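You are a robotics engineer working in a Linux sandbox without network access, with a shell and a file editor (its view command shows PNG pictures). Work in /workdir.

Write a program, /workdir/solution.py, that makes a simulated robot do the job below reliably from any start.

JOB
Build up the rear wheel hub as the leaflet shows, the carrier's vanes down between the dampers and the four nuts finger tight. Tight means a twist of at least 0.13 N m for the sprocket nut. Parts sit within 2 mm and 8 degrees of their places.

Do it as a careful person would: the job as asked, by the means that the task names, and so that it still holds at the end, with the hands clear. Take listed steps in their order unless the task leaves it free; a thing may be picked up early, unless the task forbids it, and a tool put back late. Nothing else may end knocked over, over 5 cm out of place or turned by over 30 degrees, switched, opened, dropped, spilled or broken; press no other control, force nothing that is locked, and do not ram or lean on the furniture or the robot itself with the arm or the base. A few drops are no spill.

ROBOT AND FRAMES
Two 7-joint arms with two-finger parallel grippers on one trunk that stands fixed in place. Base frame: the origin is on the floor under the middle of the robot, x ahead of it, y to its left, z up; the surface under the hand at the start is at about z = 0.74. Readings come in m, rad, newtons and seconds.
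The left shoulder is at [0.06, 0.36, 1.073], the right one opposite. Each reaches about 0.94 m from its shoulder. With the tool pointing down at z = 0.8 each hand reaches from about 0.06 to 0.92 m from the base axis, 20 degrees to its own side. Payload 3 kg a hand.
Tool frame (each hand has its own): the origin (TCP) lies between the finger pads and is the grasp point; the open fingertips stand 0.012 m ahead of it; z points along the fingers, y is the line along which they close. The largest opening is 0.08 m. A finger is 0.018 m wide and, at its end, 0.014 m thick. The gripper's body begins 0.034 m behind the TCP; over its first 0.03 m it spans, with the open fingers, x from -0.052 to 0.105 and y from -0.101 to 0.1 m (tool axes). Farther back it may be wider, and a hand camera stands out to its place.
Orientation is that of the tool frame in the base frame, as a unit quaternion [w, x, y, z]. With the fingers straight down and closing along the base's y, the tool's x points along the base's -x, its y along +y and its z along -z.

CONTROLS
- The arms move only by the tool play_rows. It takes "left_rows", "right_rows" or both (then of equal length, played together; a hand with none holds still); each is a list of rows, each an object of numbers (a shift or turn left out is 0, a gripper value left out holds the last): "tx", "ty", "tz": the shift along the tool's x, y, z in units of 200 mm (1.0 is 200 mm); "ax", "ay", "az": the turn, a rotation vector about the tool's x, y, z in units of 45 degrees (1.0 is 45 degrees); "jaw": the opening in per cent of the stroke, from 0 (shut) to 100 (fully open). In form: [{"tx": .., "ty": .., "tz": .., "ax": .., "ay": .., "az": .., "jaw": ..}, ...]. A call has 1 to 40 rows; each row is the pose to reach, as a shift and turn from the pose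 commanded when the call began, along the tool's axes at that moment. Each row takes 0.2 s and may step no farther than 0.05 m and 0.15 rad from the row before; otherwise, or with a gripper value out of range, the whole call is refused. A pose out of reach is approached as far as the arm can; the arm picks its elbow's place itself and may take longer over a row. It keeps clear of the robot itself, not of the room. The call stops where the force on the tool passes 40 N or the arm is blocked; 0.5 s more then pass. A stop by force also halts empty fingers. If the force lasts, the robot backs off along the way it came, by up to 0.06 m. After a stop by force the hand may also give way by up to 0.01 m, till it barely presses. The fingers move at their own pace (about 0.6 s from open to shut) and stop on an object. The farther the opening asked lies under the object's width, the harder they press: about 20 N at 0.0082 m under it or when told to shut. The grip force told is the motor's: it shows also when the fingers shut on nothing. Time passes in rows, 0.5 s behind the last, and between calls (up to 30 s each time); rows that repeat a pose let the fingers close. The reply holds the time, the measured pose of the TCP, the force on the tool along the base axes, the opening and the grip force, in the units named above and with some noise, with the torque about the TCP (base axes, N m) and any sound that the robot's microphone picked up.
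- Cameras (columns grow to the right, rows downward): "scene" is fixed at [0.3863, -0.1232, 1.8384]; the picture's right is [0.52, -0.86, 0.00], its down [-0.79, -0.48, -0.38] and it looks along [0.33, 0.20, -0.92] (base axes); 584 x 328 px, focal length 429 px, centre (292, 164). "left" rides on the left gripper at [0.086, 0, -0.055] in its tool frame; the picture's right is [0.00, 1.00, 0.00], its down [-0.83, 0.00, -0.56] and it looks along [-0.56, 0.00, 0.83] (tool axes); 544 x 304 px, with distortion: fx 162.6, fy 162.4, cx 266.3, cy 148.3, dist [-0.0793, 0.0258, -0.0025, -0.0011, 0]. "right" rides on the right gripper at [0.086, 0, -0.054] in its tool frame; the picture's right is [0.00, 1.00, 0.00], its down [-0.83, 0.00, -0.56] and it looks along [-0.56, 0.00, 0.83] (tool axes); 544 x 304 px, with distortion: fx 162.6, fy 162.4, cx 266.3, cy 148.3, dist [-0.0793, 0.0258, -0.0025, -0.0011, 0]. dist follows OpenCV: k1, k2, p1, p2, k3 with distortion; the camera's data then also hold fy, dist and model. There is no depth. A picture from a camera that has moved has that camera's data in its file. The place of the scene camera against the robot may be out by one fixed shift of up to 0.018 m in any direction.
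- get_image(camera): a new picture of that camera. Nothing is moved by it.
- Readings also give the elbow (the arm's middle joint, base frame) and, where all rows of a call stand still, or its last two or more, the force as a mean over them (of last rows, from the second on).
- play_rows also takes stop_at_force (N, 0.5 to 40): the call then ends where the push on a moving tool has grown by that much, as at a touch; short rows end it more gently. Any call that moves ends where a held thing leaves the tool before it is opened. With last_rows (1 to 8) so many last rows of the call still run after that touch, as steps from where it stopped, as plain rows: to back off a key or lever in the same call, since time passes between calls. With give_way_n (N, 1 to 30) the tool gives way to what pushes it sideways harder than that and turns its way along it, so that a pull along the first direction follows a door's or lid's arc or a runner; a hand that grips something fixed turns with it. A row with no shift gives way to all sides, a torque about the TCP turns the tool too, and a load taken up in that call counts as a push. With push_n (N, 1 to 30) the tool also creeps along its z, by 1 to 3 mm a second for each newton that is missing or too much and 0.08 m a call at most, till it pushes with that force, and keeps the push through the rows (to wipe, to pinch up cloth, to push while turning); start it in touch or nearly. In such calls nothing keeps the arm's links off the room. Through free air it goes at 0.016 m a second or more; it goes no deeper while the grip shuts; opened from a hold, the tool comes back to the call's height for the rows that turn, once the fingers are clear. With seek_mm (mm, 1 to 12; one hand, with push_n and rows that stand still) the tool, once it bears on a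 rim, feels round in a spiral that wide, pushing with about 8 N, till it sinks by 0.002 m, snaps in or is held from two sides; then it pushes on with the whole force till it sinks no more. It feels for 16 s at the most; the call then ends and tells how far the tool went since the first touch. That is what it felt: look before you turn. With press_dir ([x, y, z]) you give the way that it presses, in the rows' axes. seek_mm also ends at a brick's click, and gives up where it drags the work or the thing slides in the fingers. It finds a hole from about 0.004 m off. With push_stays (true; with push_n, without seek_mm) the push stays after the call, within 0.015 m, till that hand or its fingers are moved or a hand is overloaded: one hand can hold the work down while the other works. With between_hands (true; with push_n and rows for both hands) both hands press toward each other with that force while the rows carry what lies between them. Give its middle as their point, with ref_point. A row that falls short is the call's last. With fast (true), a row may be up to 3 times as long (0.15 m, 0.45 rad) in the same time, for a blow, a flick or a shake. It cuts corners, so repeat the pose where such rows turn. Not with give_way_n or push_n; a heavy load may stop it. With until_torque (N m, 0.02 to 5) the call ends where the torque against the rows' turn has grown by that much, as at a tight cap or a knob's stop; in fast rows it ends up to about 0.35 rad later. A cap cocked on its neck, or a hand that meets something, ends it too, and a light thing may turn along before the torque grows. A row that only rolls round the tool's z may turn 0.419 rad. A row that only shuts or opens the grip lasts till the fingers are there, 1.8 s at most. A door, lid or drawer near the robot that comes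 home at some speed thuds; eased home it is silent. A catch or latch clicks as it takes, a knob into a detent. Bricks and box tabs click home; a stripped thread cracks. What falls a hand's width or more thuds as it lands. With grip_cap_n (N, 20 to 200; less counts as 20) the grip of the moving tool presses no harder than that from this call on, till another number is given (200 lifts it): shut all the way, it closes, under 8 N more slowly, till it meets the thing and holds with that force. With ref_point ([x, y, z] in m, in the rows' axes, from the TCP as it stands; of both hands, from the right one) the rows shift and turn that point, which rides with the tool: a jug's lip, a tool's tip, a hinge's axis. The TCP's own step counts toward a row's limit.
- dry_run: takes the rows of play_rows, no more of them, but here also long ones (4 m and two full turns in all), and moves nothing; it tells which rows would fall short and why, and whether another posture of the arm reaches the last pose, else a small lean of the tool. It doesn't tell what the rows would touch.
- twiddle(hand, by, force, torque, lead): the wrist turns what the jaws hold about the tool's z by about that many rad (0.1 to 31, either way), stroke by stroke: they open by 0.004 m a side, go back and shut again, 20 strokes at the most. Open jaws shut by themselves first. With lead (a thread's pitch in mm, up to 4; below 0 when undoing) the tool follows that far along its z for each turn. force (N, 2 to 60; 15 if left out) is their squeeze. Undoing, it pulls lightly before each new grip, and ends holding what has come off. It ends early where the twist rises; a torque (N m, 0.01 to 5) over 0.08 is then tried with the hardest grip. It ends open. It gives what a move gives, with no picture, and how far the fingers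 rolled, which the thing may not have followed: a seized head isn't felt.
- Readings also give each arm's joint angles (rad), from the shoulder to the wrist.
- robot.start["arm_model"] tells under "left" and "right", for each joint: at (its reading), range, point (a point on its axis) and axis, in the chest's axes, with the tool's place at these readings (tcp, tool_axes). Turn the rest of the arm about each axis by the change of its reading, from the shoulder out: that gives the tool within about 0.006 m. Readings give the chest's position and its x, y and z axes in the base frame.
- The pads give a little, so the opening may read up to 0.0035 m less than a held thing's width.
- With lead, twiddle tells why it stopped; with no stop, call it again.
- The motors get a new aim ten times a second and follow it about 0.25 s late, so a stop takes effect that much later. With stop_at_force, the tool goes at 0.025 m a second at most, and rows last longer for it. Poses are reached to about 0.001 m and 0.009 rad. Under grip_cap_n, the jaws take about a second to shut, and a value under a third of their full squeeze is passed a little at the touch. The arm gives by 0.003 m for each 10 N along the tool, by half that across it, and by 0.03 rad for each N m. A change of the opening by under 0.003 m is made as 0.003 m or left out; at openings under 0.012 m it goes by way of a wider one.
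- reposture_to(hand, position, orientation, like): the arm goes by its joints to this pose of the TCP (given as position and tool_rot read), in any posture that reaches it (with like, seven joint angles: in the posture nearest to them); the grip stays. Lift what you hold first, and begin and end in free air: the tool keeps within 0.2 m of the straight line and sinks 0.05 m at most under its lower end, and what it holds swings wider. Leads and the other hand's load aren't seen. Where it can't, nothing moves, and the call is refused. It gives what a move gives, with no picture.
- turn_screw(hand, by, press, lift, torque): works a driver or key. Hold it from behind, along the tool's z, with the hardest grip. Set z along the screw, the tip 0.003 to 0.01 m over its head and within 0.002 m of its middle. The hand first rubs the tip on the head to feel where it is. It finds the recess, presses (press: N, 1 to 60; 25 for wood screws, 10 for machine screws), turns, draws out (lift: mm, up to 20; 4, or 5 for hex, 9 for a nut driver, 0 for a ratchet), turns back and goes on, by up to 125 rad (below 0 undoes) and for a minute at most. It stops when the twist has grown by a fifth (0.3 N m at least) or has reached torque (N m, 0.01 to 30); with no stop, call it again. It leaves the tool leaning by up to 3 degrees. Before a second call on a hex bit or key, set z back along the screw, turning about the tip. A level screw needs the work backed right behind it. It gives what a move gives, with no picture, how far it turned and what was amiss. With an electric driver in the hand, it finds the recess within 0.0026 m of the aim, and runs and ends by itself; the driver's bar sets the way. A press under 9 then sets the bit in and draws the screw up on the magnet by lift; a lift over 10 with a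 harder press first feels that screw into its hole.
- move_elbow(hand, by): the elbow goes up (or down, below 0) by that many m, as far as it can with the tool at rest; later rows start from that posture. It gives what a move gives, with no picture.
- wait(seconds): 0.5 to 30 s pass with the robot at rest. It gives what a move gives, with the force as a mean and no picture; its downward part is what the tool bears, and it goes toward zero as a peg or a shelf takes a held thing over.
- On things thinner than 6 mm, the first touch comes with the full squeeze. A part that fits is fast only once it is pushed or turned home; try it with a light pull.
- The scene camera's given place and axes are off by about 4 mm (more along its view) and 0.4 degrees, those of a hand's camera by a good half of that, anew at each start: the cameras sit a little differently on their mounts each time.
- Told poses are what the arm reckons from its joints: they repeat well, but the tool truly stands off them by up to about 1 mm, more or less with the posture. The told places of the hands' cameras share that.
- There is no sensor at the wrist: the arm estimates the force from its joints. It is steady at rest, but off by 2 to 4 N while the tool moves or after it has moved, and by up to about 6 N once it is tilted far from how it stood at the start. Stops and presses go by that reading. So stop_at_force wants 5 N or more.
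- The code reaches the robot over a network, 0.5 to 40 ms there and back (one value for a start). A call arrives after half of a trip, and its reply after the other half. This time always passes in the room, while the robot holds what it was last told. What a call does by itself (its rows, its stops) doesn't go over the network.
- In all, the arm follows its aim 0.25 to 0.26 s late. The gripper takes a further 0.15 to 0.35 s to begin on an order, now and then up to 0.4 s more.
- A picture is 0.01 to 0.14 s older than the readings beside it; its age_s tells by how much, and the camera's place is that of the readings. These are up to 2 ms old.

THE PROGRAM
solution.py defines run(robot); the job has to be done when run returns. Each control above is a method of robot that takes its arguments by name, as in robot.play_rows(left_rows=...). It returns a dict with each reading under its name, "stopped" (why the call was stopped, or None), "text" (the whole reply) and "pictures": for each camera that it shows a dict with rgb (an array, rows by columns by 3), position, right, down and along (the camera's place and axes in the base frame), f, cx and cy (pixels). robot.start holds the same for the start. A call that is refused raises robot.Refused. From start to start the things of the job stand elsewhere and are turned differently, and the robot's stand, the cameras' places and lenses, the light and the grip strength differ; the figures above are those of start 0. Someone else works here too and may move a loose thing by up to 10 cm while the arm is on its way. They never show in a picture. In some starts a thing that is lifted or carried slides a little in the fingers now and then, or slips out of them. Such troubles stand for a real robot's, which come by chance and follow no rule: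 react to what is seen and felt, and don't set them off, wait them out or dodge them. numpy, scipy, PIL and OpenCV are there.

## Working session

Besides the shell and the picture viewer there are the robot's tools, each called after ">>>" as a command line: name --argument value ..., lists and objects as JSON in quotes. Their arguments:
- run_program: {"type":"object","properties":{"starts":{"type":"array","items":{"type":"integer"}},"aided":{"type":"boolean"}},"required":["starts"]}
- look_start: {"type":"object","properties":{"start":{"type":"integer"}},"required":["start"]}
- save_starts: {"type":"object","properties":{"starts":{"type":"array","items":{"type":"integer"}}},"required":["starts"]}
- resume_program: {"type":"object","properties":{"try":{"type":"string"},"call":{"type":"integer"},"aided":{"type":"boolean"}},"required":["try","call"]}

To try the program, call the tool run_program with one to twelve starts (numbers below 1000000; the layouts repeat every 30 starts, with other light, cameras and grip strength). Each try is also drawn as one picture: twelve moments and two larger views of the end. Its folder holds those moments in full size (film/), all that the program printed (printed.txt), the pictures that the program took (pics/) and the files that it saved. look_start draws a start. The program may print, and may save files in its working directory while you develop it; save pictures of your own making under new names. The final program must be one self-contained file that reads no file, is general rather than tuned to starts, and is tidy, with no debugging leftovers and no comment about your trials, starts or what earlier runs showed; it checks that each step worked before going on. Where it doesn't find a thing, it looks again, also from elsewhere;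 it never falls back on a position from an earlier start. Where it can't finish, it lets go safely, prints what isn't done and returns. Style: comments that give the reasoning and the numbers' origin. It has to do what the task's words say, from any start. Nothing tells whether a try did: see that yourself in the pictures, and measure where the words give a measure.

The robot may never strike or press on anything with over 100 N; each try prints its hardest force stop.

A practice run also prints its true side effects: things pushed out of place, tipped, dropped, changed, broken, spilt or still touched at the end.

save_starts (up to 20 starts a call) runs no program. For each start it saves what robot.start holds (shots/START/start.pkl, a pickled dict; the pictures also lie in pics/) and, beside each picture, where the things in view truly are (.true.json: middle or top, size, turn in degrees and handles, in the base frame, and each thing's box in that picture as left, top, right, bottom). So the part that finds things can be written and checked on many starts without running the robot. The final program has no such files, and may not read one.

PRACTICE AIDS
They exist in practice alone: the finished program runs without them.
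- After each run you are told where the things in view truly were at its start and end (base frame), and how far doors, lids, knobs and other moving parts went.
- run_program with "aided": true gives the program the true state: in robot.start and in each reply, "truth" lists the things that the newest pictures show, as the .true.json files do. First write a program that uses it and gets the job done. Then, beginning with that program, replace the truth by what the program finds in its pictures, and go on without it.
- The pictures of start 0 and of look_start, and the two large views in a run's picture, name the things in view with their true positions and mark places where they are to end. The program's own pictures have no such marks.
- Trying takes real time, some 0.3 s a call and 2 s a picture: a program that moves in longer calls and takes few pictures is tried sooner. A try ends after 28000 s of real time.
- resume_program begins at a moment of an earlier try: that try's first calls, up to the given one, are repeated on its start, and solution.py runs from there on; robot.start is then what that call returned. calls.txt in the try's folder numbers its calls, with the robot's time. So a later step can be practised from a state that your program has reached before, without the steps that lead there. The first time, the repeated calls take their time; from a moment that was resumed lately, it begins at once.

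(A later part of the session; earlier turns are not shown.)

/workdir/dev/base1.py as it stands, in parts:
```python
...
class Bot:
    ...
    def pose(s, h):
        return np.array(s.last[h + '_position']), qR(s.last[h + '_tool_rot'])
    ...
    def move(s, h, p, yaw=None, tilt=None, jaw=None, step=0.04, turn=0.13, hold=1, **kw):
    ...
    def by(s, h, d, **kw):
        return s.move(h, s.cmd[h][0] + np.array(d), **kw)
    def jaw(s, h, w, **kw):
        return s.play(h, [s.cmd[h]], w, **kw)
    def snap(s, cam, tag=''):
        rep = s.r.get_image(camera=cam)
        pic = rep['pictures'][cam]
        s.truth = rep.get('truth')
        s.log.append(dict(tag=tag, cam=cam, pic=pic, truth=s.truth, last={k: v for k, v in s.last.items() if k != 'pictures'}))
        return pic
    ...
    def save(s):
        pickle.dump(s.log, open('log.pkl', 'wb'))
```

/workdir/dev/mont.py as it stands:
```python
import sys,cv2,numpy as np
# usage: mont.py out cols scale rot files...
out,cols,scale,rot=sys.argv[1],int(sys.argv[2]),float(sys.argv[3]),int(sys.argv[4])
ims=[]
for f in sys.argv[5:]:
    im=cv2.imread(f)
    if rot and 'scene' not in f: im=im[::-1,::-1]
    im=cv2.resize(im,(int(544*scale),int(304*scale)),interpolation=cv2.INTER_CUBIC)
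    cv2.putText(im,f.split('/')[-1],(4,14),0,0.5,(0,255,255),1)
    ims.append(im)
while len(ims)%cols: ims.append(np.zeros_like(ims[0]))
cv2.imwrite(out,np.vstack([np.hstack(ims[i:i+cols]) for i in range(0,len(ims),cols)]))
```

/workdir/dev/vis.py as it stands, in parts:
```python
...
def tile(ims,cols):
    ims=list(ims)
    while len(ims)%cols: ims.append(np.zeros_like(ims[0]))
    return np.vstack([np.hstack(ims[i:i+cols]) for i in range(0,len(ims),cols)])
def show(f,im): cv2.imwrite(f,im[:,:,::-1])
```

>>> run_program --starts '[0]' --aided true

```text
start 0: the program ran to its end; ended at 35 s after 26 calls; force stops 0; side effects: cd hub is still touched; picture: runs/007_start0/film.png
truly, at the start (base frame, m): rear wheel hub middle [0.833, 0.059, 0.803], turned -89.0 degrees; wheel bearing middle [0.635, -0.308, 0.751], turned -4.0 degrees; rubber damper middle [0.627, 0.447, 0.756], turned 0.0 degrees; rubber damper middle [0.627, 0.379, 0.756], turned -6.0 degrees; rubber damper middle [0.627, 0.311, 0.756], turned 7.0 degrees; rubber damper middle [0.627, 0.243, 0.756], turned -2.0 degrees; rubber damper middle [0.695, 0.447, 0.756], turned 0.0 degrees; rubber damper middle [0.695, 0.379, 0.756], turned -6.0 degrees; rubber damper middle [0.695, 0.311, 0.756], turned 7.0 degrees; rubber damper middle [0.695, 0.243, 0.756], turned -2.0 degrees; sprocket carrier middle [0.676, -0.152, 0.767], turned -90.0 degrees; gold sprocket middle [0.805, -0.284, 0.767], turned -90.0 degrees; steel washer middle [0.825, 0.435, 0.753], turned -90.0 degrees; steel washer middle [0.825, 0.375, 0.753], turned -90.0 degrees; steel washer middle [0.825, 0.315, 0.753], turned -90.0 degrees; steel washer middle [0.825, 0.255, 0.753], turned -90.0 degrees
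truly, at the end (base frame, m): rear wheel hub middle [0.68, 0.063, 0.803], turned -89.0 degrees; wheel bearing middle [0.635, -0.308, 0.751], turned -4.0 degrees; rubber damper middle [0.627, 0.447, 0.756], turned 0.0 degrees; rubber damper middle [0.627, 0.379, 0.756], turned -6.0 degrees; rubber damper middle [0.627, 0.311, 0.756], turned 7.0 degrees; rubber damper middle [0.627, 0.243, 0.756], turned -2.0 degrees; rubber damper middle [0.695, 0.447, 0.756], turned 0.0 degrees; rubber damper middle [0.695, 0.379, 0.756], turned -6.0 degrees; rubber damper middle [0.695, 0.311, 0.756], turned 7.0 degrees; rubber damper middle [0.695, 0.243, 0.756], turned -2.0 degrees; sprocket carrier middle [0.676, -0.152, 0.767], turned -90.0 degrees; gold sprocket middle [0.805, -0.284, 0.767], turned -90.0 degrees; steel washer middle [0.825, 0.435, 0.753], turned -90.0 degrees; steel washer middle [0.825, 0.375, 0.753], turned -90.0 degrees; steel washer middle [0.825, 0.315, 0.753], turned -90.0 degrees; steel washer middle [0.825, 0.255, 0.753], turned -90.0 degrees
778  0.0577 0.807 ] err [4.5 1.  0.9] [-0.001 -0.004 -0.001] F [14.6, -6.3, 0.5] op 0.0073 19.9 None q7 0.707 t 14.3
mv l [0.775  0.0577 0.807 ] err [5.3 1.3 0.7] [-0.001 -0.008 -0.001] F [15.8, -5.7, 0.0] op 0.0073 19.9 None q7 0.712 t 15.5
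mv l [0.772  0.0577 0.807 ] err [6.  1.8 0.9] [-0.001 -0.006 -0.001] F [16.4, -6.2, 0.6] op 0.0073 19.9 None q7 0.714 t 16.6
mv l [0.769  0.0577 0.807 ] err [6.3 2.2 1. ] [-0.001 -0.002 -0.001] F [17.0, -5.0, 0.4] op 0.0073 20.0 None q7 0.716 t 17.7
mv l [0.766  0.0577 0.807 ] err [6.7 2.5 1.3] [ 0.001 -0.004  0.001] F [16.4, -2.7, 0.1] op 0.0073 19.9 None q7 0.724 t 18.8
mv l [0.763  0.0577 0.807 ] err [5.8 3.  1.6] [ 0.    -0.004  0.003] F [16.1, -2.6, -0.2] op 0.0073 20.1 None q7 0.73 t 20.0
mv l [0.76   0.0577 0.807 ] err [6.8 3.1 1.6] [ 0.    -0.004  0.003] F [17.8, -1.4, 0.0] op 0.007 20.1 None q7 0.735 t 21.1
mv l [0.757  0.0577 0.807 ] err [6.7 3.2 2. ] [ 0.    -0.004  0.003] F [18.3, -1.8, 0.4] op 0.007 19.8 None q7 0.742 t 22.2
mv l [0.754  0.0577 0.807 ] err [7.3 3.2 2. ] [ 0.001 -0.006  0.003] F [19.3, -1.6, 0.7] op 0.0073 19.5 None q7 0.745 t 23.3
mv l [0.751  0.0577 0.807 ] err [6.4 3.5 2.2] [-0.002 -0.006  0.005] F [16.0, -1.1, 1.2] op 0.0073 20.1 None q7 0.752 t 24.5
[{'name': 'rear wheel hub', 'centre': [0.806, 0.063, 0.803], 'size': [0.16, 0.16, 0.126], 'yaw': -89.0, 'tilt': 0, 'foot_top_z': [0.74, 0.866]}]
mv l [0.621  0.0577 0.807 ] err [9.4 3.5 5.6] [-0.004 -0.01   0.006] F [22.8, 0.2, 7.3] op 0.0073 20.2 None q7 0.99 t 30.6
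[{'name': 'rear wheel hub', 'centre': [0.68, 0.063, 0.803], 'size': [0.16, 0.16, 0.126], 'yaw': -89.0, 'tilt': 0, 'foot_top_z': [0.74, 0.866]}]
mv l [0.625  0.0577 0.807 ] err [5.4 3.4 5.6] [-0.004 -0.008  0.004] F [11.4, 2.2, 9.5] op 0.007 19.7 None q7 0.986 t 31.8
mv l [0.625  0.0577 0.807 ] err [6.6 3.6 6.2] [-0.006 -0.008  0.004] F [4.3, -1.6, 0.3] op 0.0132 0.0 None q7 0.983 t 33.7
mv l [0.625  0.0577 0.847 ] err [  5.9   3.7 -32. ] [-0.004 -0.008  0.006] F [3.5, -0.3, 2.4] op 0.014 0.1 stopped in row 1 (left hand): the force on the tool changed by as much as was asked; the commanded pose now lies on the row's line, as far along as the tool got q7 0.979 t 34.8
   EXTRA ["stopped in row 1 (left hand): the force on the tool changed by as much as was asked; the commanded pose now lies on the row's line, as far along as the tool got"]
[{'name': 'rear wheel hub', 'centre': [0.68, 0.063, 0.803], 'size': [0.16, 0.16, 0.126], 'yaw': -89.0, 'tilt': 0, 'foot_top_z': [0.74, 0.866]}]
```

```bash
cd /workdir; R=$(ls -d runs/* | tail -1); cut -c1-250 $R/printed.txt | head -22;  F=($(ls $R/pics/*.png | grep -v 000_)); python3 dev/mont.py tmp/a.png 2 1.3 1 ${F[@]:1:4}
```

```text
mv r [ 0.5 -0.3  1. ] err [-0.4 -0.1 -0.2] [ 0.002  0.    -0.002] F [-1.4, -0.9, 1.0] op 0.0799 0.1 None q7 0.152 t 2.2
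mv l [0.7  0.1  0.95] err [ 0.   0.8 -0.1] [ 0.     0.002 -0.002] F [-0.7, -0.7, -0.2] op 0.0799 0.1 None q7 0.469 t 5.2
mv l [0.787  0.0577 0.845 ] err [ 0.7  1.7 -0.1] [0.002 0.002 0.003] F [-0.8, -2.0, 1.4] op 0.0159 0.1 None q7 0.684 t 7.5
mv l [0.787  0.0577 0.807 ] err [0.7 1.5 1. ] [0.002 0.002 0.003] F [2.3, -1.3, 1.1] op 0.0159 0.1 None q7 0.696 t 9.8
mv l [0.787  0.0577 0.807 ] err [ 1.  -0.2  0.5] [0.    0.002 0.003] F [1.6, -4.5, 1.8] op 0.007 20.1 None q7 0.696 t 11.0
mv l [0.784  0.0577 0.807 ] err [ 4.  -0.2  0.5] [-0.001 -0.002  0.003] F [13.7, -7.0, 0.0] op 0.0073 19.6 None q7 0.7 t 12.1
mv l [0.781  0.0577 0.807 ] err [5.  0.  0.7] [-0.001 -0.006 -0.001] F [16.3, -7.0, -0.1] op 0.007 19.7 None q7 0.703 t 13.2
mv l [0.778  0.0577 0.807 ] err [4.5 1.  0.9] [-0.001 -0.004 -0.001] F [14.6, -6.3, 0.5] op 0.0073 19.9 None q7 0.707 t 14.3
mv l [0.775  0.0577 0.807 ] err [5.3 1.3 0.7] [-0.001 -0.008 -0.001] F [15.8, -5.7, 0.0] op 0.0073 19.9 None q7 0.712 t 15.5
mv l [0.772  0.0577 0.807 ] err [6.  1.8 0.9] [-0.001 -0.006 -0.001] F [16.4, -6.2, 0.6] op 0.0073 19.9 None q7 0.714 t 16.6
mv l [0.769  0.0577 0.807 ] err [6.3 2.2 1. ] [-0.001 -0.002 -0.001] F [17.0, -5.0, 0.4] op 0.0073 20.0 None q7 0.716 t 17.7
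mv l [0.766  0.0577 0.807 ] err [6.7 2.5 1.3] [ 0.001 -0.004  0.001] F [16.4, -2.7, 0.1] op 0.0073 19.9 None q7 0.724 t 18.8
mv l [0.763  0.0577 0.807 ] err [5.8 3.  1.6] [ 0.    -0.004  0.003] F [16.1, -2.6, -0.2] op 0.0073 20.1 None q7 0.73 t 20.0
mv l [0.76   0.0577 0.807 ] err [6.8 3.1 1.6] [ 0.    -0.004  0.003] F [17.8, -1.4, 0.0] op 0.007 20.1 None q7 0.735 t 21.1
mv l [0.757  0.0577 0.807 ] err [6.7 3.2 2. ] [ 0.    -0.004  0.003] F [18.3, -1.8, 0.4] op 0.007 19.8 None q7 0.742 t 22.2
mv l [0.754  0.0577 0.807 ] err [7.3 3.2 2. ] [ 0.001 -0.006  0.003] F [19.3, -1.6, 0.7] op 0.0073 19.5 None q7 0.745 t 23.3
mv l [0.751  0.0577 0.807 ] err [6.4 3.5 2.2] [-0.002 -0.006  0.005] F [16.0, -1.1, 1.2] op 0.0073 20.1 None q7 0.752 t 24.5
[{'name': 'rear wheel hub', 'centre': [0.806, 0.063, 0.803], 'size': [0.16, 0.16, 0.126], 'yaw': -89.0, 'tilt': 0, 'foot_top_z': [0.74, 0.866]}]
mv l [0.621  0.0577 0.807 ] err [9.4 3.5 5.6] [-0.004 -0.01   0.006] F [22.8, 0.2, 7.3] op 0.0073 20.2 None q7 0.99 t 30.6
[{'name': 'rear wheel hub', 'centre': [0.68, 0.063, 0.803], 'size': [0.16, 0.16, 0.126], 'yaw': -89.0, 'tilt': 0, 'foot_top_z': [0.74, 0.866]}]
mv l [0.625  0.0577 0.807 ] err [5.4 3.4 5.6] [-0.004 -0.008  0.004] F [11.4, 2.2, 9.5] op 0.007 19.7 None q7 0.986 t 31.8
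mv l [0.625  0.0577 0.807 ] err [6.6 3.6 6.2] [-0.006 -0.008  0.004] F [4.3, -1.6, 0.3] op 0.0132 0.0 None q7 0.983 t 33.7
```

View /workdir/tmp/a.png

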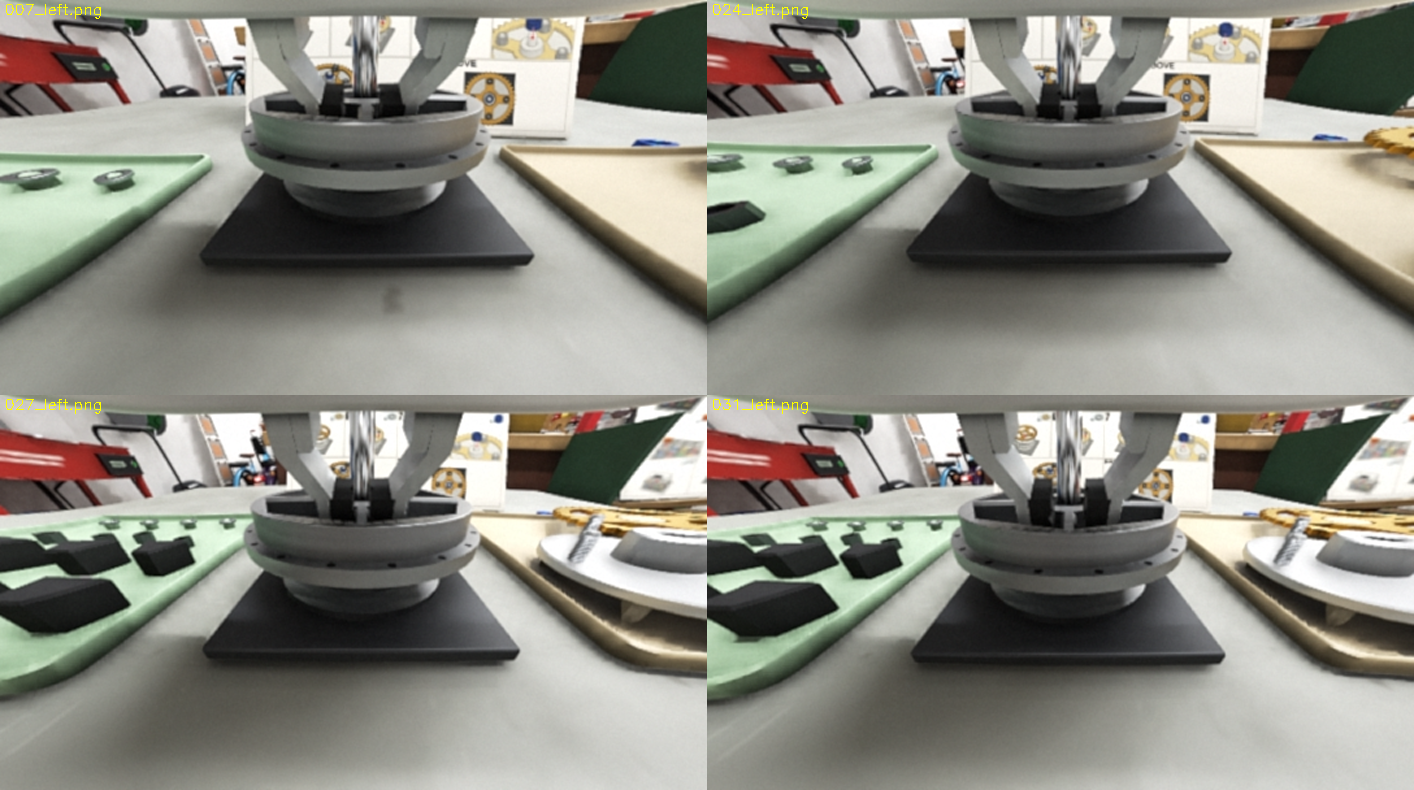

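```bash
cd /workdir; cat dev/base1.py > solution.py; cat >> solution.py <<'EOF'
def run(robot):
    b = Bot(robot)
    try:
        body(b, robot)
    finally:
        b.save()
def sync(b, h): b.cmd[h] = b.pose(h)
def body(b, robot):
    b.by('left', [0, 0, 0.08], jaw=0.014); sync(b, 'left')
    b.move('left', [0.63, 0.063, 0.9], 0, 0, jaw=0.08); sync(b, 'left')
    H = np.array([0.68, 0.063, 0])
    for deg in (67.5, 22.5, -22.5, -67.5, -112.5, -157.5, -202.5, -247.5):
        a = math.radians(deg)
        b.move('left', H + [-0.055 * math.cos(a), -0.055 * math.sin(a), 0.86], a, 0, hold=2)
        print(b.last['left_joint angles'], b.last["left joints allow a turn about the tool's z of"])
        b.snap('left', 'hub'); sync(b, 'left')
    # small steps
    for d in [(0.3, 0, 0)] * 4 + [(-0.3, 0, 0)] * 4 + [(0, 0.5, 0)] * 3 + [(0, -0.5, 0)] * 3 + [(0, 0, 0)] * 3:
        b.by('left', np.array(d) / 1000, hold=1)
    b.by('left', [0, 0, 0.05])
    for deg in (-180, -135, -90, -45, 0):
        b.move('left', [0.695, 0.311, 0.80], math.radians(deg), 0, hold=2); sync(b, 'left')
        b.snap('left', 'damper')
    for deg in (0, -90, -180):
        b.move('left', [0.785, 0.315, 0.79], math.radians(deg), 0, hold=2); sync(b, 'left')
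        b.snap('left', 'nut')
    b.move('left', [0.825, 0.315, 0.78], -math.pi, 0, hold=2); sync(b, 'left')
    b.snap('left', 'washer')
    b.move('left', [0.825, 0.315, 0.78], -math.pi / 2, 0, hold=2); sync(b, 'left')
    b.snap('left', 'washer')
    b.by('left', [0, 0, 0.05])
    b.move('left', [0.80, 0.56, 0.80], 0, 0, hold=2); sync(b, 'left')
    for w in (0.08, 0.06, 0.04, 0.02, 0.0):
        b.jaw('left', w); b.snap('left', 'fingers')
    b.move('left', [0.6, 0.45, 0.95], 0, 0, jaw=0.08)
    b.move('right', [0.676, -0.152, 0.9], 0, 0, jaw=0.08); sync(b, 'right')
    for deg in (0, 45, 90, 180):
        b.move('right', [0.676, -0.152, 0.845], math.radians(deg), 0, hold=2); sync(b, 'right')
        b.snap('right', 'carrier')
    for deg in (180, 135, 90, 45):
        b.move('right', [0.805, -0.284, 0.82], math.radians(deg), 0, hold=2); sync(b, 'right')
        b.snap('right', 'sprocket')
    for deg in (0, 90, 135):
        b.move('right', [0.635, -0.308, 0.785], math.radians(deg), 0, hold=2); sync(b, 'right')
        b.snap('right', 'bearing')
    b.move('right', [0.66, -0.29, 0.775], math.radians(90), 0.4, hold=2); sync(b, 'right')
    b.snap('right', 'carrier side')
    b.move('right', [0.68, -0.3, 0.775], math.radians(0), 0.4, hold=2); sync(b, 'right')
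    b.snap('right', 'sprocket side')
    b.by('right', [0, 0, 0.08])
    b.move('right', [0.90, -0.254, 0.83], 0, 0.4, hold=2); sync(b, 'right')
    b.snap('right', 'collar')
    b.move('right', [0.912, -0.254, 0.78], 0, 0.35, hold=2, stop_at_force=8); sync(b, 'right')
    b.snap('right', 'collar')
    b.by('right', [-0.05, 0, 0.08])
    b.move('right', [0.6, -0.4, 0.95], 0, 0)
    b.move('left', [0.68, 0.063, 0.90], 0, 0, jaw=0.08); sync(b, 'left')
EOF
```

```text
(no output)
```

>>> resume_program --try "007_start0" --call 26 --aided true

```text
start 0: the program ran to its end; ended at 160 s after 104 calls; force stops 0; side effects: none; picture: runs/008_start0/film.png
truly, at the start (base frame, m): rear wheel hub middle [0.833, 0.059, 0.803], turned -89.0 degrees; wheel bearing middle [0.635, -0.308, 0.751], turned -4.0 degrees; rubber damper middle [0.627, 0.447, 0.756], turned 0.0 degrees; rubber damper middle [0.627, 0.379, 0.756], turned -6.0 degrees; rubber damper middle [0.627, 0.311, 0.756], turned 7.0 degrees; rubber damper middle [0.627, 0.243, 0.756], turned -2.0 degrees; rubber damper middle [0.695, 0.447, 0.756], turned 0.0 degrees; rubber damper middle [0.695, 0.379, 0.756], turned -6.0 degrees; rubber damper middle [0.695, 0.311, 0.756], turned 7.0 degrees; rubber damper middle [0.695, 0.243, 0.756], turned -2.0 degrees; sprocket carrier middle [0.676, -0.152, 0.767], turned -90.0 degrees; gold sprocket middle [0.805, -0.284, 0.767], turned -90.0 degrees; steel washer middle [0.825, 0.435, 0.753], turned -90.0 degrees; steel washer middle [0.825, 0.375, 0.753], turned -90.0 degrees; steel washer middle [0.825, 0.315, 0.753], turned -90.0 degrees; steel washer middle [0.825, 0.255, 0.753], turned -90.0 degrees
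truly, at the end (base frame, m): rear wheel hub middle [0.68, 0.063, 0.803], turned -89.0 degrees; wheel bearing middle [0.635, -0.308, 0.751], turned -4.0 degrees; rubber damper middle [0.627, 0.447, 0.756], turned 0.0 degrees; rubber damper middle [0.627, 0.379, 0.756], turned -6.0 degrees; rubber damper middle [0.627, 0.311, 0.756], turned 7.0 degrees; rubber damper middle [0.627, 0.243, 0.756], turned -2.0 degrees; rubber damper middle [0.695, 0.447, 0.756], turned 0.0 degrees; rubber damper middle [0.695, 0.379, 0.756], turned -6.0 degrees; rubber damper middle [0.695, 0.311, 0.756], turned 7.0 degrees; rubber damper middle [0.695, 0.243, 0.756], turned -2.0 degrees; sprocket carrier middle [0.676, -0.152, 0.767], turned -90.0 degrees; gold sprocket middle [0.805, -0.284, 0.767], turned -90.0 degrees; steel washer middle [0.825, 0.435, 0.753], turned -90.0 degrees; steel washer middle [0.825, 0.375, 0.753], turned -90.0 degrees; steel washer middle [0.825, 0.315, 0.753], turned -90.0 degrees; steel washer middle [0.825, 0.255, 0.753], turned -90.0 degrees
0.152  0.9  ] err [ 0.   0.3 -0.1] [0. 0. 0.] F [-1.2, -1.9, 1.4] op 0.0799 0.1 None q7 0.332 t 114.7
mv r [ 0.676 -0.152  0.845] err [0.3 0.  0.1] [0. 0. 0.] F [-0.4, -3.6, 1.3] op 0.0799 0.1 None q7 0.333 t 116.1
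mv r [ 0.676 -0.152  0.845] err [ 0.1 -0.5  0.7] [0.002 0.001 0.002] F [-1.7, -0.3, -0.4] op 0.0799 0.0 None q7 -0.377 t 118.4
mv r [ 0.676 -0.152  0.845] err [-0.2 -0.2 -0.6] [-0.004 -0.001 -0.003] F [-1.1, -2.1, 1.4] op 0.0799 0.0 None q7 -1.07 t 120.8
mv r [ 0.676 -0.152  0.845] err [ 0.2  0.  -0.2] [0.002 0.002 0.   ] F [0.7, -0.7, 1.8] op 0.0799 0.0 None q7 -2.496 t 124.4
mv r [ 0.805 -0.284  0.82 ] err [-0.9 -0.1 -0.1] [0.002 0.002 0.   ] F [-1.8, -0.6, 1.4] op 0.0799 0.1 None q7 -2.801 t 126.3
mv r [ 0.805 -0.284  0.82 ] err [0.2 0.7 0.6] [-0.001 -0.002  0.001] F [-1.7, -0.3, 1.5] op 0.0799 0.3 None q7 -2.073 t 128.7
mv r [ 0.805 -0.284  0.82 ] err [ 0.6 -0.3 -0.1] [-0.    -0.003 -0.001] F [-1.6, -0.2, -0.8] op 0.0799 0.1 None q7 -1.347 t 131.1
mv r [ 0.805 -0.284  0.82 ] err [0.  0.1 0. ] [ 0.003  0.003 -0.001] F [-0.2, -2.4, -1.5] op 0.0799 0.1 None q7 -0.628 t 133.4
mv r [ 0.635 -0.308  0.785] err [-0.4 -0.1 -0.6] [ 0.    -0.002  0.002] F [1.1, -3.0, 0.9] op 0.0799 0.0 None q7 0.065 t 135.8
mv r [ 0.635 -0.308  0.785] err [ 0.6 -0.3  0.3] [ 0.     0.003 -0.001] F [-1.1, 0.0, -1.1] op 0.0799 0.1 None q7 -1.264 t 139.3
mv r [ 0.635 -0.308  0.785] err [-0.5 -0.1  0. ] [-0.002 -0.006 -0.   ] F [-0.7, -1.8, 1.4] op 0.0799 0.0 None q7 -1.929 t 141.7
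mv r [ 0.66  -0.29   0.775] err [ 0.3  0.  -0.4] [-0.001 -0.     0.   ] F [0.6, -0.6, -0.6] op 0.0799 0.2 None q7 -1.658 t 144.1
mv r [ 0.68  -0.3    0.775] err [0.1 0.4 0.4] [-0.003 -0.001  0.004] F [-2.4, -2.6, -0.5] op 0.0799 0.1 None q7 -0.374 t 147.6
mv r [ 0.6801 -0.2996  0.8554] err [-0.2 -1.1 -0.6] [ 0. -0. -0.] F [-1.8, -0.7, 1.1] op 0.0799 0.1 None q7 -0.293 t 148.8
mv r [ 0.9   -0.254  0.83 ] err [-0.4 -0.9 -1. ] [-0.001 -0.001 -0.006] F [-1.4, -0.4, -1.2] op 0.0799 0.0 None q7 -0.024 t 150.9
mv r [ 0.912 -0.254  0.78 ] err [0.3 0.  0.2] [0.006 0.002 0.003] F [-0.2, -1.1, 1.0] op 0.0799 0.0 None q7 0.044 t 153.9
mv r [ 0.8623 -0.254   0.8602] err [-0.1 -0.1  0. ] [ 0.    -0.002 -0.   ] F [0.5, 0.3, -0.4] op 0.0799 0.0 None q7 -0.061 t 155.4
mv r [ 0.6  -0.4   0.95] err [0.4 0.1 0.5] [-0.002  0.002  0.002] F [-1.4, -1.4, 0.8] op 0.0799 0.0 None q7 -0.161 t 157.7
mv l [0.68  0.063 0.9  ] err [ 3.3 -2.  -2.4] [ 0.004 -0.     0.004] F [-0.9, -1.3, -1.0] op 0.0794 0.2 None q7 0.555 t 160.4
```

```bash
cd /workdir; R=$(ls -d runs/* | tail -1); echo $R; cut -c1-170 $R/printed.txt | head -42;  ls $R/pics/*.png | wc -l; tail -2 $R/calls.txt
```

```text
runs/008_start0
mv l [0.6311 0.0612 0.8948] err [-2.9 -1.4 -3.2] [ 0.007  0.006 -0.003] F [0.5, -1.0, 0.1] op 0.014 0.0 None q7 0.899 t 36.0
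mv l [0.63  0.063 0.9  ] err [-1.1 -0.3 -2.4] [-0.002  0.006 -0.004] F [1.2, -0.4, 0.8] op 0.0799 0.0 None q7 0.539 t 37.3
mv l [0.659  0.0122 0.86  ] err [-0.6 -0.5 -0.7] [ 0.001 -0.002  0.   ] F [0.4, -0.3, 0.3] op 0.0799 0.2 None q7 1.677 t 40.3
[0.576, 0.691, -0.056, 1.62, 0.047, 0.831, 1.677] [5.76, -0.698]
mv l [0.6292 0.042  0.86  ] err [0.4 0.1 0.2] [-0.002  0.002 -0.   ] F [0.0, -1.3, -0.4] op 0.0799 0.2 None q7 0.941 t 42.8
[0.429, 0.581, 0.086, 1.812, -0.065, 0.75, 0.941] [5.061, -1.745]
mv l [0.6292 0.084  0.86  ] err [-0.4 -0.2 -0.2] [-0.003 -0.004 -0.002] F [1.0, -0.6, -1.0] op 0.0799 0.0 None q7 0.169 t 45.9
[0.244, 0.541, 0.218, 1.901, -0.173, 0.712, 0.169] [4.363, -2.618]
mv l [0.659  0.1138 0.86  ] err [-0.3 -0.4  0.4] [ 0.003 -0.002 -0.001] F [-1.3, -1.2, 0.4] op 0.0799 0.0 None q7 -0.607 t 48.2
[0.075, 0.599, 0.344, 1.827, -0.284, 0.761, -0.607] [3.491, -3.316]
mv l [0.701  0.1138 0.86  ] err [-0.   0.6 -0.1] [-0.004 -0.001  0.006] F [-0.4, 0.3, 1.4] op 0.0799 0.2 None q7 -1.361 t 50.6
[-0.03, 0.737, 0.468, 1.637, -0.403, 0.864, -1.361] [2.618, -4.014]
mv l [0.7308 0.084  0.86  ] err [ 0.7 -0.3 -0.3] [0.003 0.007 0.002] F [1.1, -0.9, -0.1] op 0.0799 0.1 None q7 -2.089 t 53.0
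[-0.035, 0.899, 0.576, 1.401, -0.531, 1.005, -2.089] [1.745, -4.712]
mv l [0.7308 0.042  0.86  ] err [-0.5 -0.1 -0.3] [ 0.003 -0.007 -0.004] F [-0.2, -1.1, -0.4] op 0.0799 0.0 None q7 -2.78 t 55.4
[-0.033, 0.997, 0.702, 1.304, -0.672, 1.073, -2.78] [0.873, -5.411]
mv l [0.701  0.0122 0.86  ] err [-0.2 -0.1 -0.1] [-0.004  0.001  0.003] F [0.6, 0.7, 0.4] op 0.0799 0.1 None q7 -3.454 t 57.7
[-0.073, 1.011, 0.817, 1.372, -0.768, 1.084, -3.454] [0.175, -6.109]
mv l [0.7011 0.0121 0.8599] err [-0.3  0.  -0.1] [-0.  0.  0.] F [0.6, 0.7, 0.4] op 0.0799 0.0 None q7 -3.454 t 58.7
mv l [0.7014 0.0121 0.8599] err [-0.6  0.   0. ] [-0.001 -0.002  0.   ] F [0.6, 0.8, 0.4] op 0.0799 0.0 None q7 -3.454 t 59.6
mv l [0.7017 0.0121 0.8599] err [ 0.3 -0.1  0.4] [-0.001 -0.002  0.   ] F [0.3, 0.5, 0.3] op 0.0799 0.1 None q7 -3.456 t 60.5
mv l [0.702  0.0121 0.8599] err [ 0.  -0.1  0.5] [-0.001 -0.002  0.   ] F [0.2, 0.5, 0.3] op 0.0799 0.0 None q7 -3.456 t 61.4
mv l [0.7017 0.0121 0.8599] err [ 0.3 -0.1  0.4] [-0.001 -0.002  0.   ] F [0.3, 0.5, 0.3] op 0.0799 0.1 None q7 -3.456 t 62.4
mv l [0.7014 0.0121 0.8599] err [ 0.6 -0.1  0.4] [-0.001 -0.002  0.   ] F [0.3, 0.5, 0.3] op 0.0799 0.0 None q7 -3.456 t 63.3
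mv l [0.7011 0.0121 0.8599] err [ 0.9 -0.1  0.5] [-0.001 -0.002  0.   ] F [0.4, 0.5, 0.3] op 0.0799 0.2 None q7 -3.456 t 64.2
mv l [0.7008 0.0121 0.8599] err [ 0.5 -0.7  0.4] [-0.001 -0.002  0.   ] F [0.5, 0.6, 0.6] op 0.0799 0.2 None q7 -3.454 t 65.2
mv l [0.7008 0.0126 0.8599] err [-0.2 -0.4  0.4] [-0.001 -0.002  0.   ] F [0.8, 0.6, 0.4] op 0.0799 0.1 None q7 -3.454 t 66.1
mv l [0.7008 0.0131 0.8599] err [ 0.8 -0.4  0.5] [-0.002  0.001 -0.   ] F [0.8, 0.2, 0.1] op 0.0799 0.1 None q7 -3.456 t 67.0
mv l [0.7008 0.0136 0.8599] err [ 0.3 -0.   0.4] [-0.001 -0.002  0.   ] F [1.3, 0.4, 0.1] op 0.0799 0.0 None q7 -3.454 t 67.9
mv l [0.7008 0.0131 0.8599] err [0.3 0.6 0.3] [-0.002  0.001 -0.   ] F [1.2, 0.4, 0.1] op 0.0799 0.0 None q7 -3.454 t 68.8
mv l [0.7008 0.0126 0.8599] err [0.6 0.4 0.3] [-0.  0.  0.] F [1.4, 0.3, 0.5] op 0.0799 0.1 None q7 -3.456 t 69.8
mv l [0.7008 0.0121 0.8599] err [-0.2  0.2  0.3] [-0.001 -0.002  0.   ] F [1.3, 0.1, 0.1] op 0.0799 0.0 None q7 -3.452 t 70.7
mv l [0.7008 0.0121 0.8599] err [-0.2  0.2  0.2] [-0.001 -0.002  0.   ] F [1.2, 0.1, 0.1] op 0.0799 0.0 None q7 -3.452 t 71.6
mv l [0.7008 0.0121 0.8599] err [-0.2  0.2  0.3] [-0.001 -0.002  0.   ] F [1.2, 0.2, 0.2] op 0.0799 0.0 None q7 -3.452 t 72.5
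mv l [0.7008 0.0121 0.8599] err [-0.2  0.2  0.3] [-0.001 -0.002  0.   ] F [1.1, 0.1, 0.2] op 0.0799 0.0 None q7 -3.452 t 73.5
mv l [0.7008 0.0121 0.9099] err [ 0.1 -0.4  0.3] [-0.001 -0.002  0.   ] F [-1.0, -0.8, -0.9] op 0.0799 0.0 None q7 -3.471 t 74.6
mv l [0.695 0.311 0.8  ] err [ 0.6 -0.4  1.2] [-0.002  0.    -0.002] F [-0.3, 1.1, -0.2] op 0.0799 0.1 None q7 -2.674 t 77.5
mv l [0.695 0.311 0.8  ] err [0.1 0.7 0.3] [ 0.003  0.003 -0.004] F [0.2, -1.1, -1.4] op 0.0799 0.0 None q7 -1.972 t 79.9
mv l [0.695 0.311 0.8  ] err [ 0.1 -0.4 -0.2] [0.003 0.    0.006] F [0.7, -1.2, -0.3] op 0.0799 0.0 None q7 -1.271 t 82.3
mv l [0.695 0.311 0.8  ] err [-0.3  0.4  0.1] [-0.004 -0.    -0.   ] F [0.9, -0.2, -0.6] op 0.0799 0.1 None q7 -0.595 t 84.4
mv l [0.695 0.311 0.8  ] err [-0.1 -0.6 -0.1] [ 0.002 -0.004 -0.004] F [1.3, -0.1, 1.5] op 0.0799 0.1 None q7 0.093 t 86.8
mv l [0.785 0.315 0.79 ] err [-0.3  0.7 -0.5] [0.002 0.004 0.002] F [0.4, 0.2, -0.8] op 0.0799 0.1 None q7 0.075 t 88.3
39
129 157.7 s play_rows
130 160.4 s play_rows
```

```bash
cd /workdir; R=runs/008_start0; F=($(ls $R/pics/*.png)); echo ${F[@]##*/}; python3 - <<'EOF'
import pickle
log=pickle.load(open('runs/008_start0/log.pkl','rb'))
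print([(i,e['tag']) for i,e in enumerate(log)])
import sys; sys.path.insert(0,'dev')
from vis import *
def crop(i,s=3,box=(150,60,394,304)):
    im=log[i]['pic']['rgb'][::-1,::-1][box[1]-60:box[3]-60,box[0]:box[2]]
    return cv2.resize(im,None,fx=s,fy=s,interpolation=cv2.INTER_CUBIC)
show('tmp/a.png',tile([crop(i,2.3) for i in (1,5,8,10,13,16)],3))
show('tmp/b.png',tile([crop(i,2.3) for i in (24,27,33,34,35,37)],3))
EOF
```

```text
032_left.png 037_left.png 040_left.png 042_left.png 045_left.png 047_left.png 049_left.png 052_left.png 054_left.png 078_left.png 080_left.png 082_left.png 085_left.png 087_left.png 089_left.png 092_left.png 094_left.png 096_left.png 099_left.png 104_left.png 106_left.png 108_left.png 110_left.png 112_left.png 117_right.png 120_right.png 122_right.png 124_right.png 127_right.png 129_right.png 131_right.png 134_right.png 136_right.png 138_right.png 141_right.png 143_right.png 145_right.png 149_right.png 151_right.png
[(0, 'hub'), (1, 'hub'), (2, 'hub'), (3, 'hub'), (4, 'hub'), (5, 'hub'), (6, 'hub'), (7, 'hub'), (8, 'damper'), (9, 'damper'), (10, 'damper'), (11, 'damper'), (12, 'damper'), (13, 'nut'), (14, 'nut'), (15, 'nut'), (16, 'washer'), (17, 'washer'), (18, 'fingers'), (19, 'fingers'), (20, 'fingers'), (21, 'fingers'), (22, 'fingers'), (23, 'carrier'), (24, 'carrier'), (25, 'carrier'), (26, 'carrier'), (27, 'sprocket'), (28, 'sprocket'), (29, 'sprocket'), (30, 'sprocket'), (31, 'bearing'), (32, 'bearing'), (33, 'bearing'), (34, 'carrier side'), (35, 'sprocket side'), (36, 'collar'), (37, 'collar')]
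```

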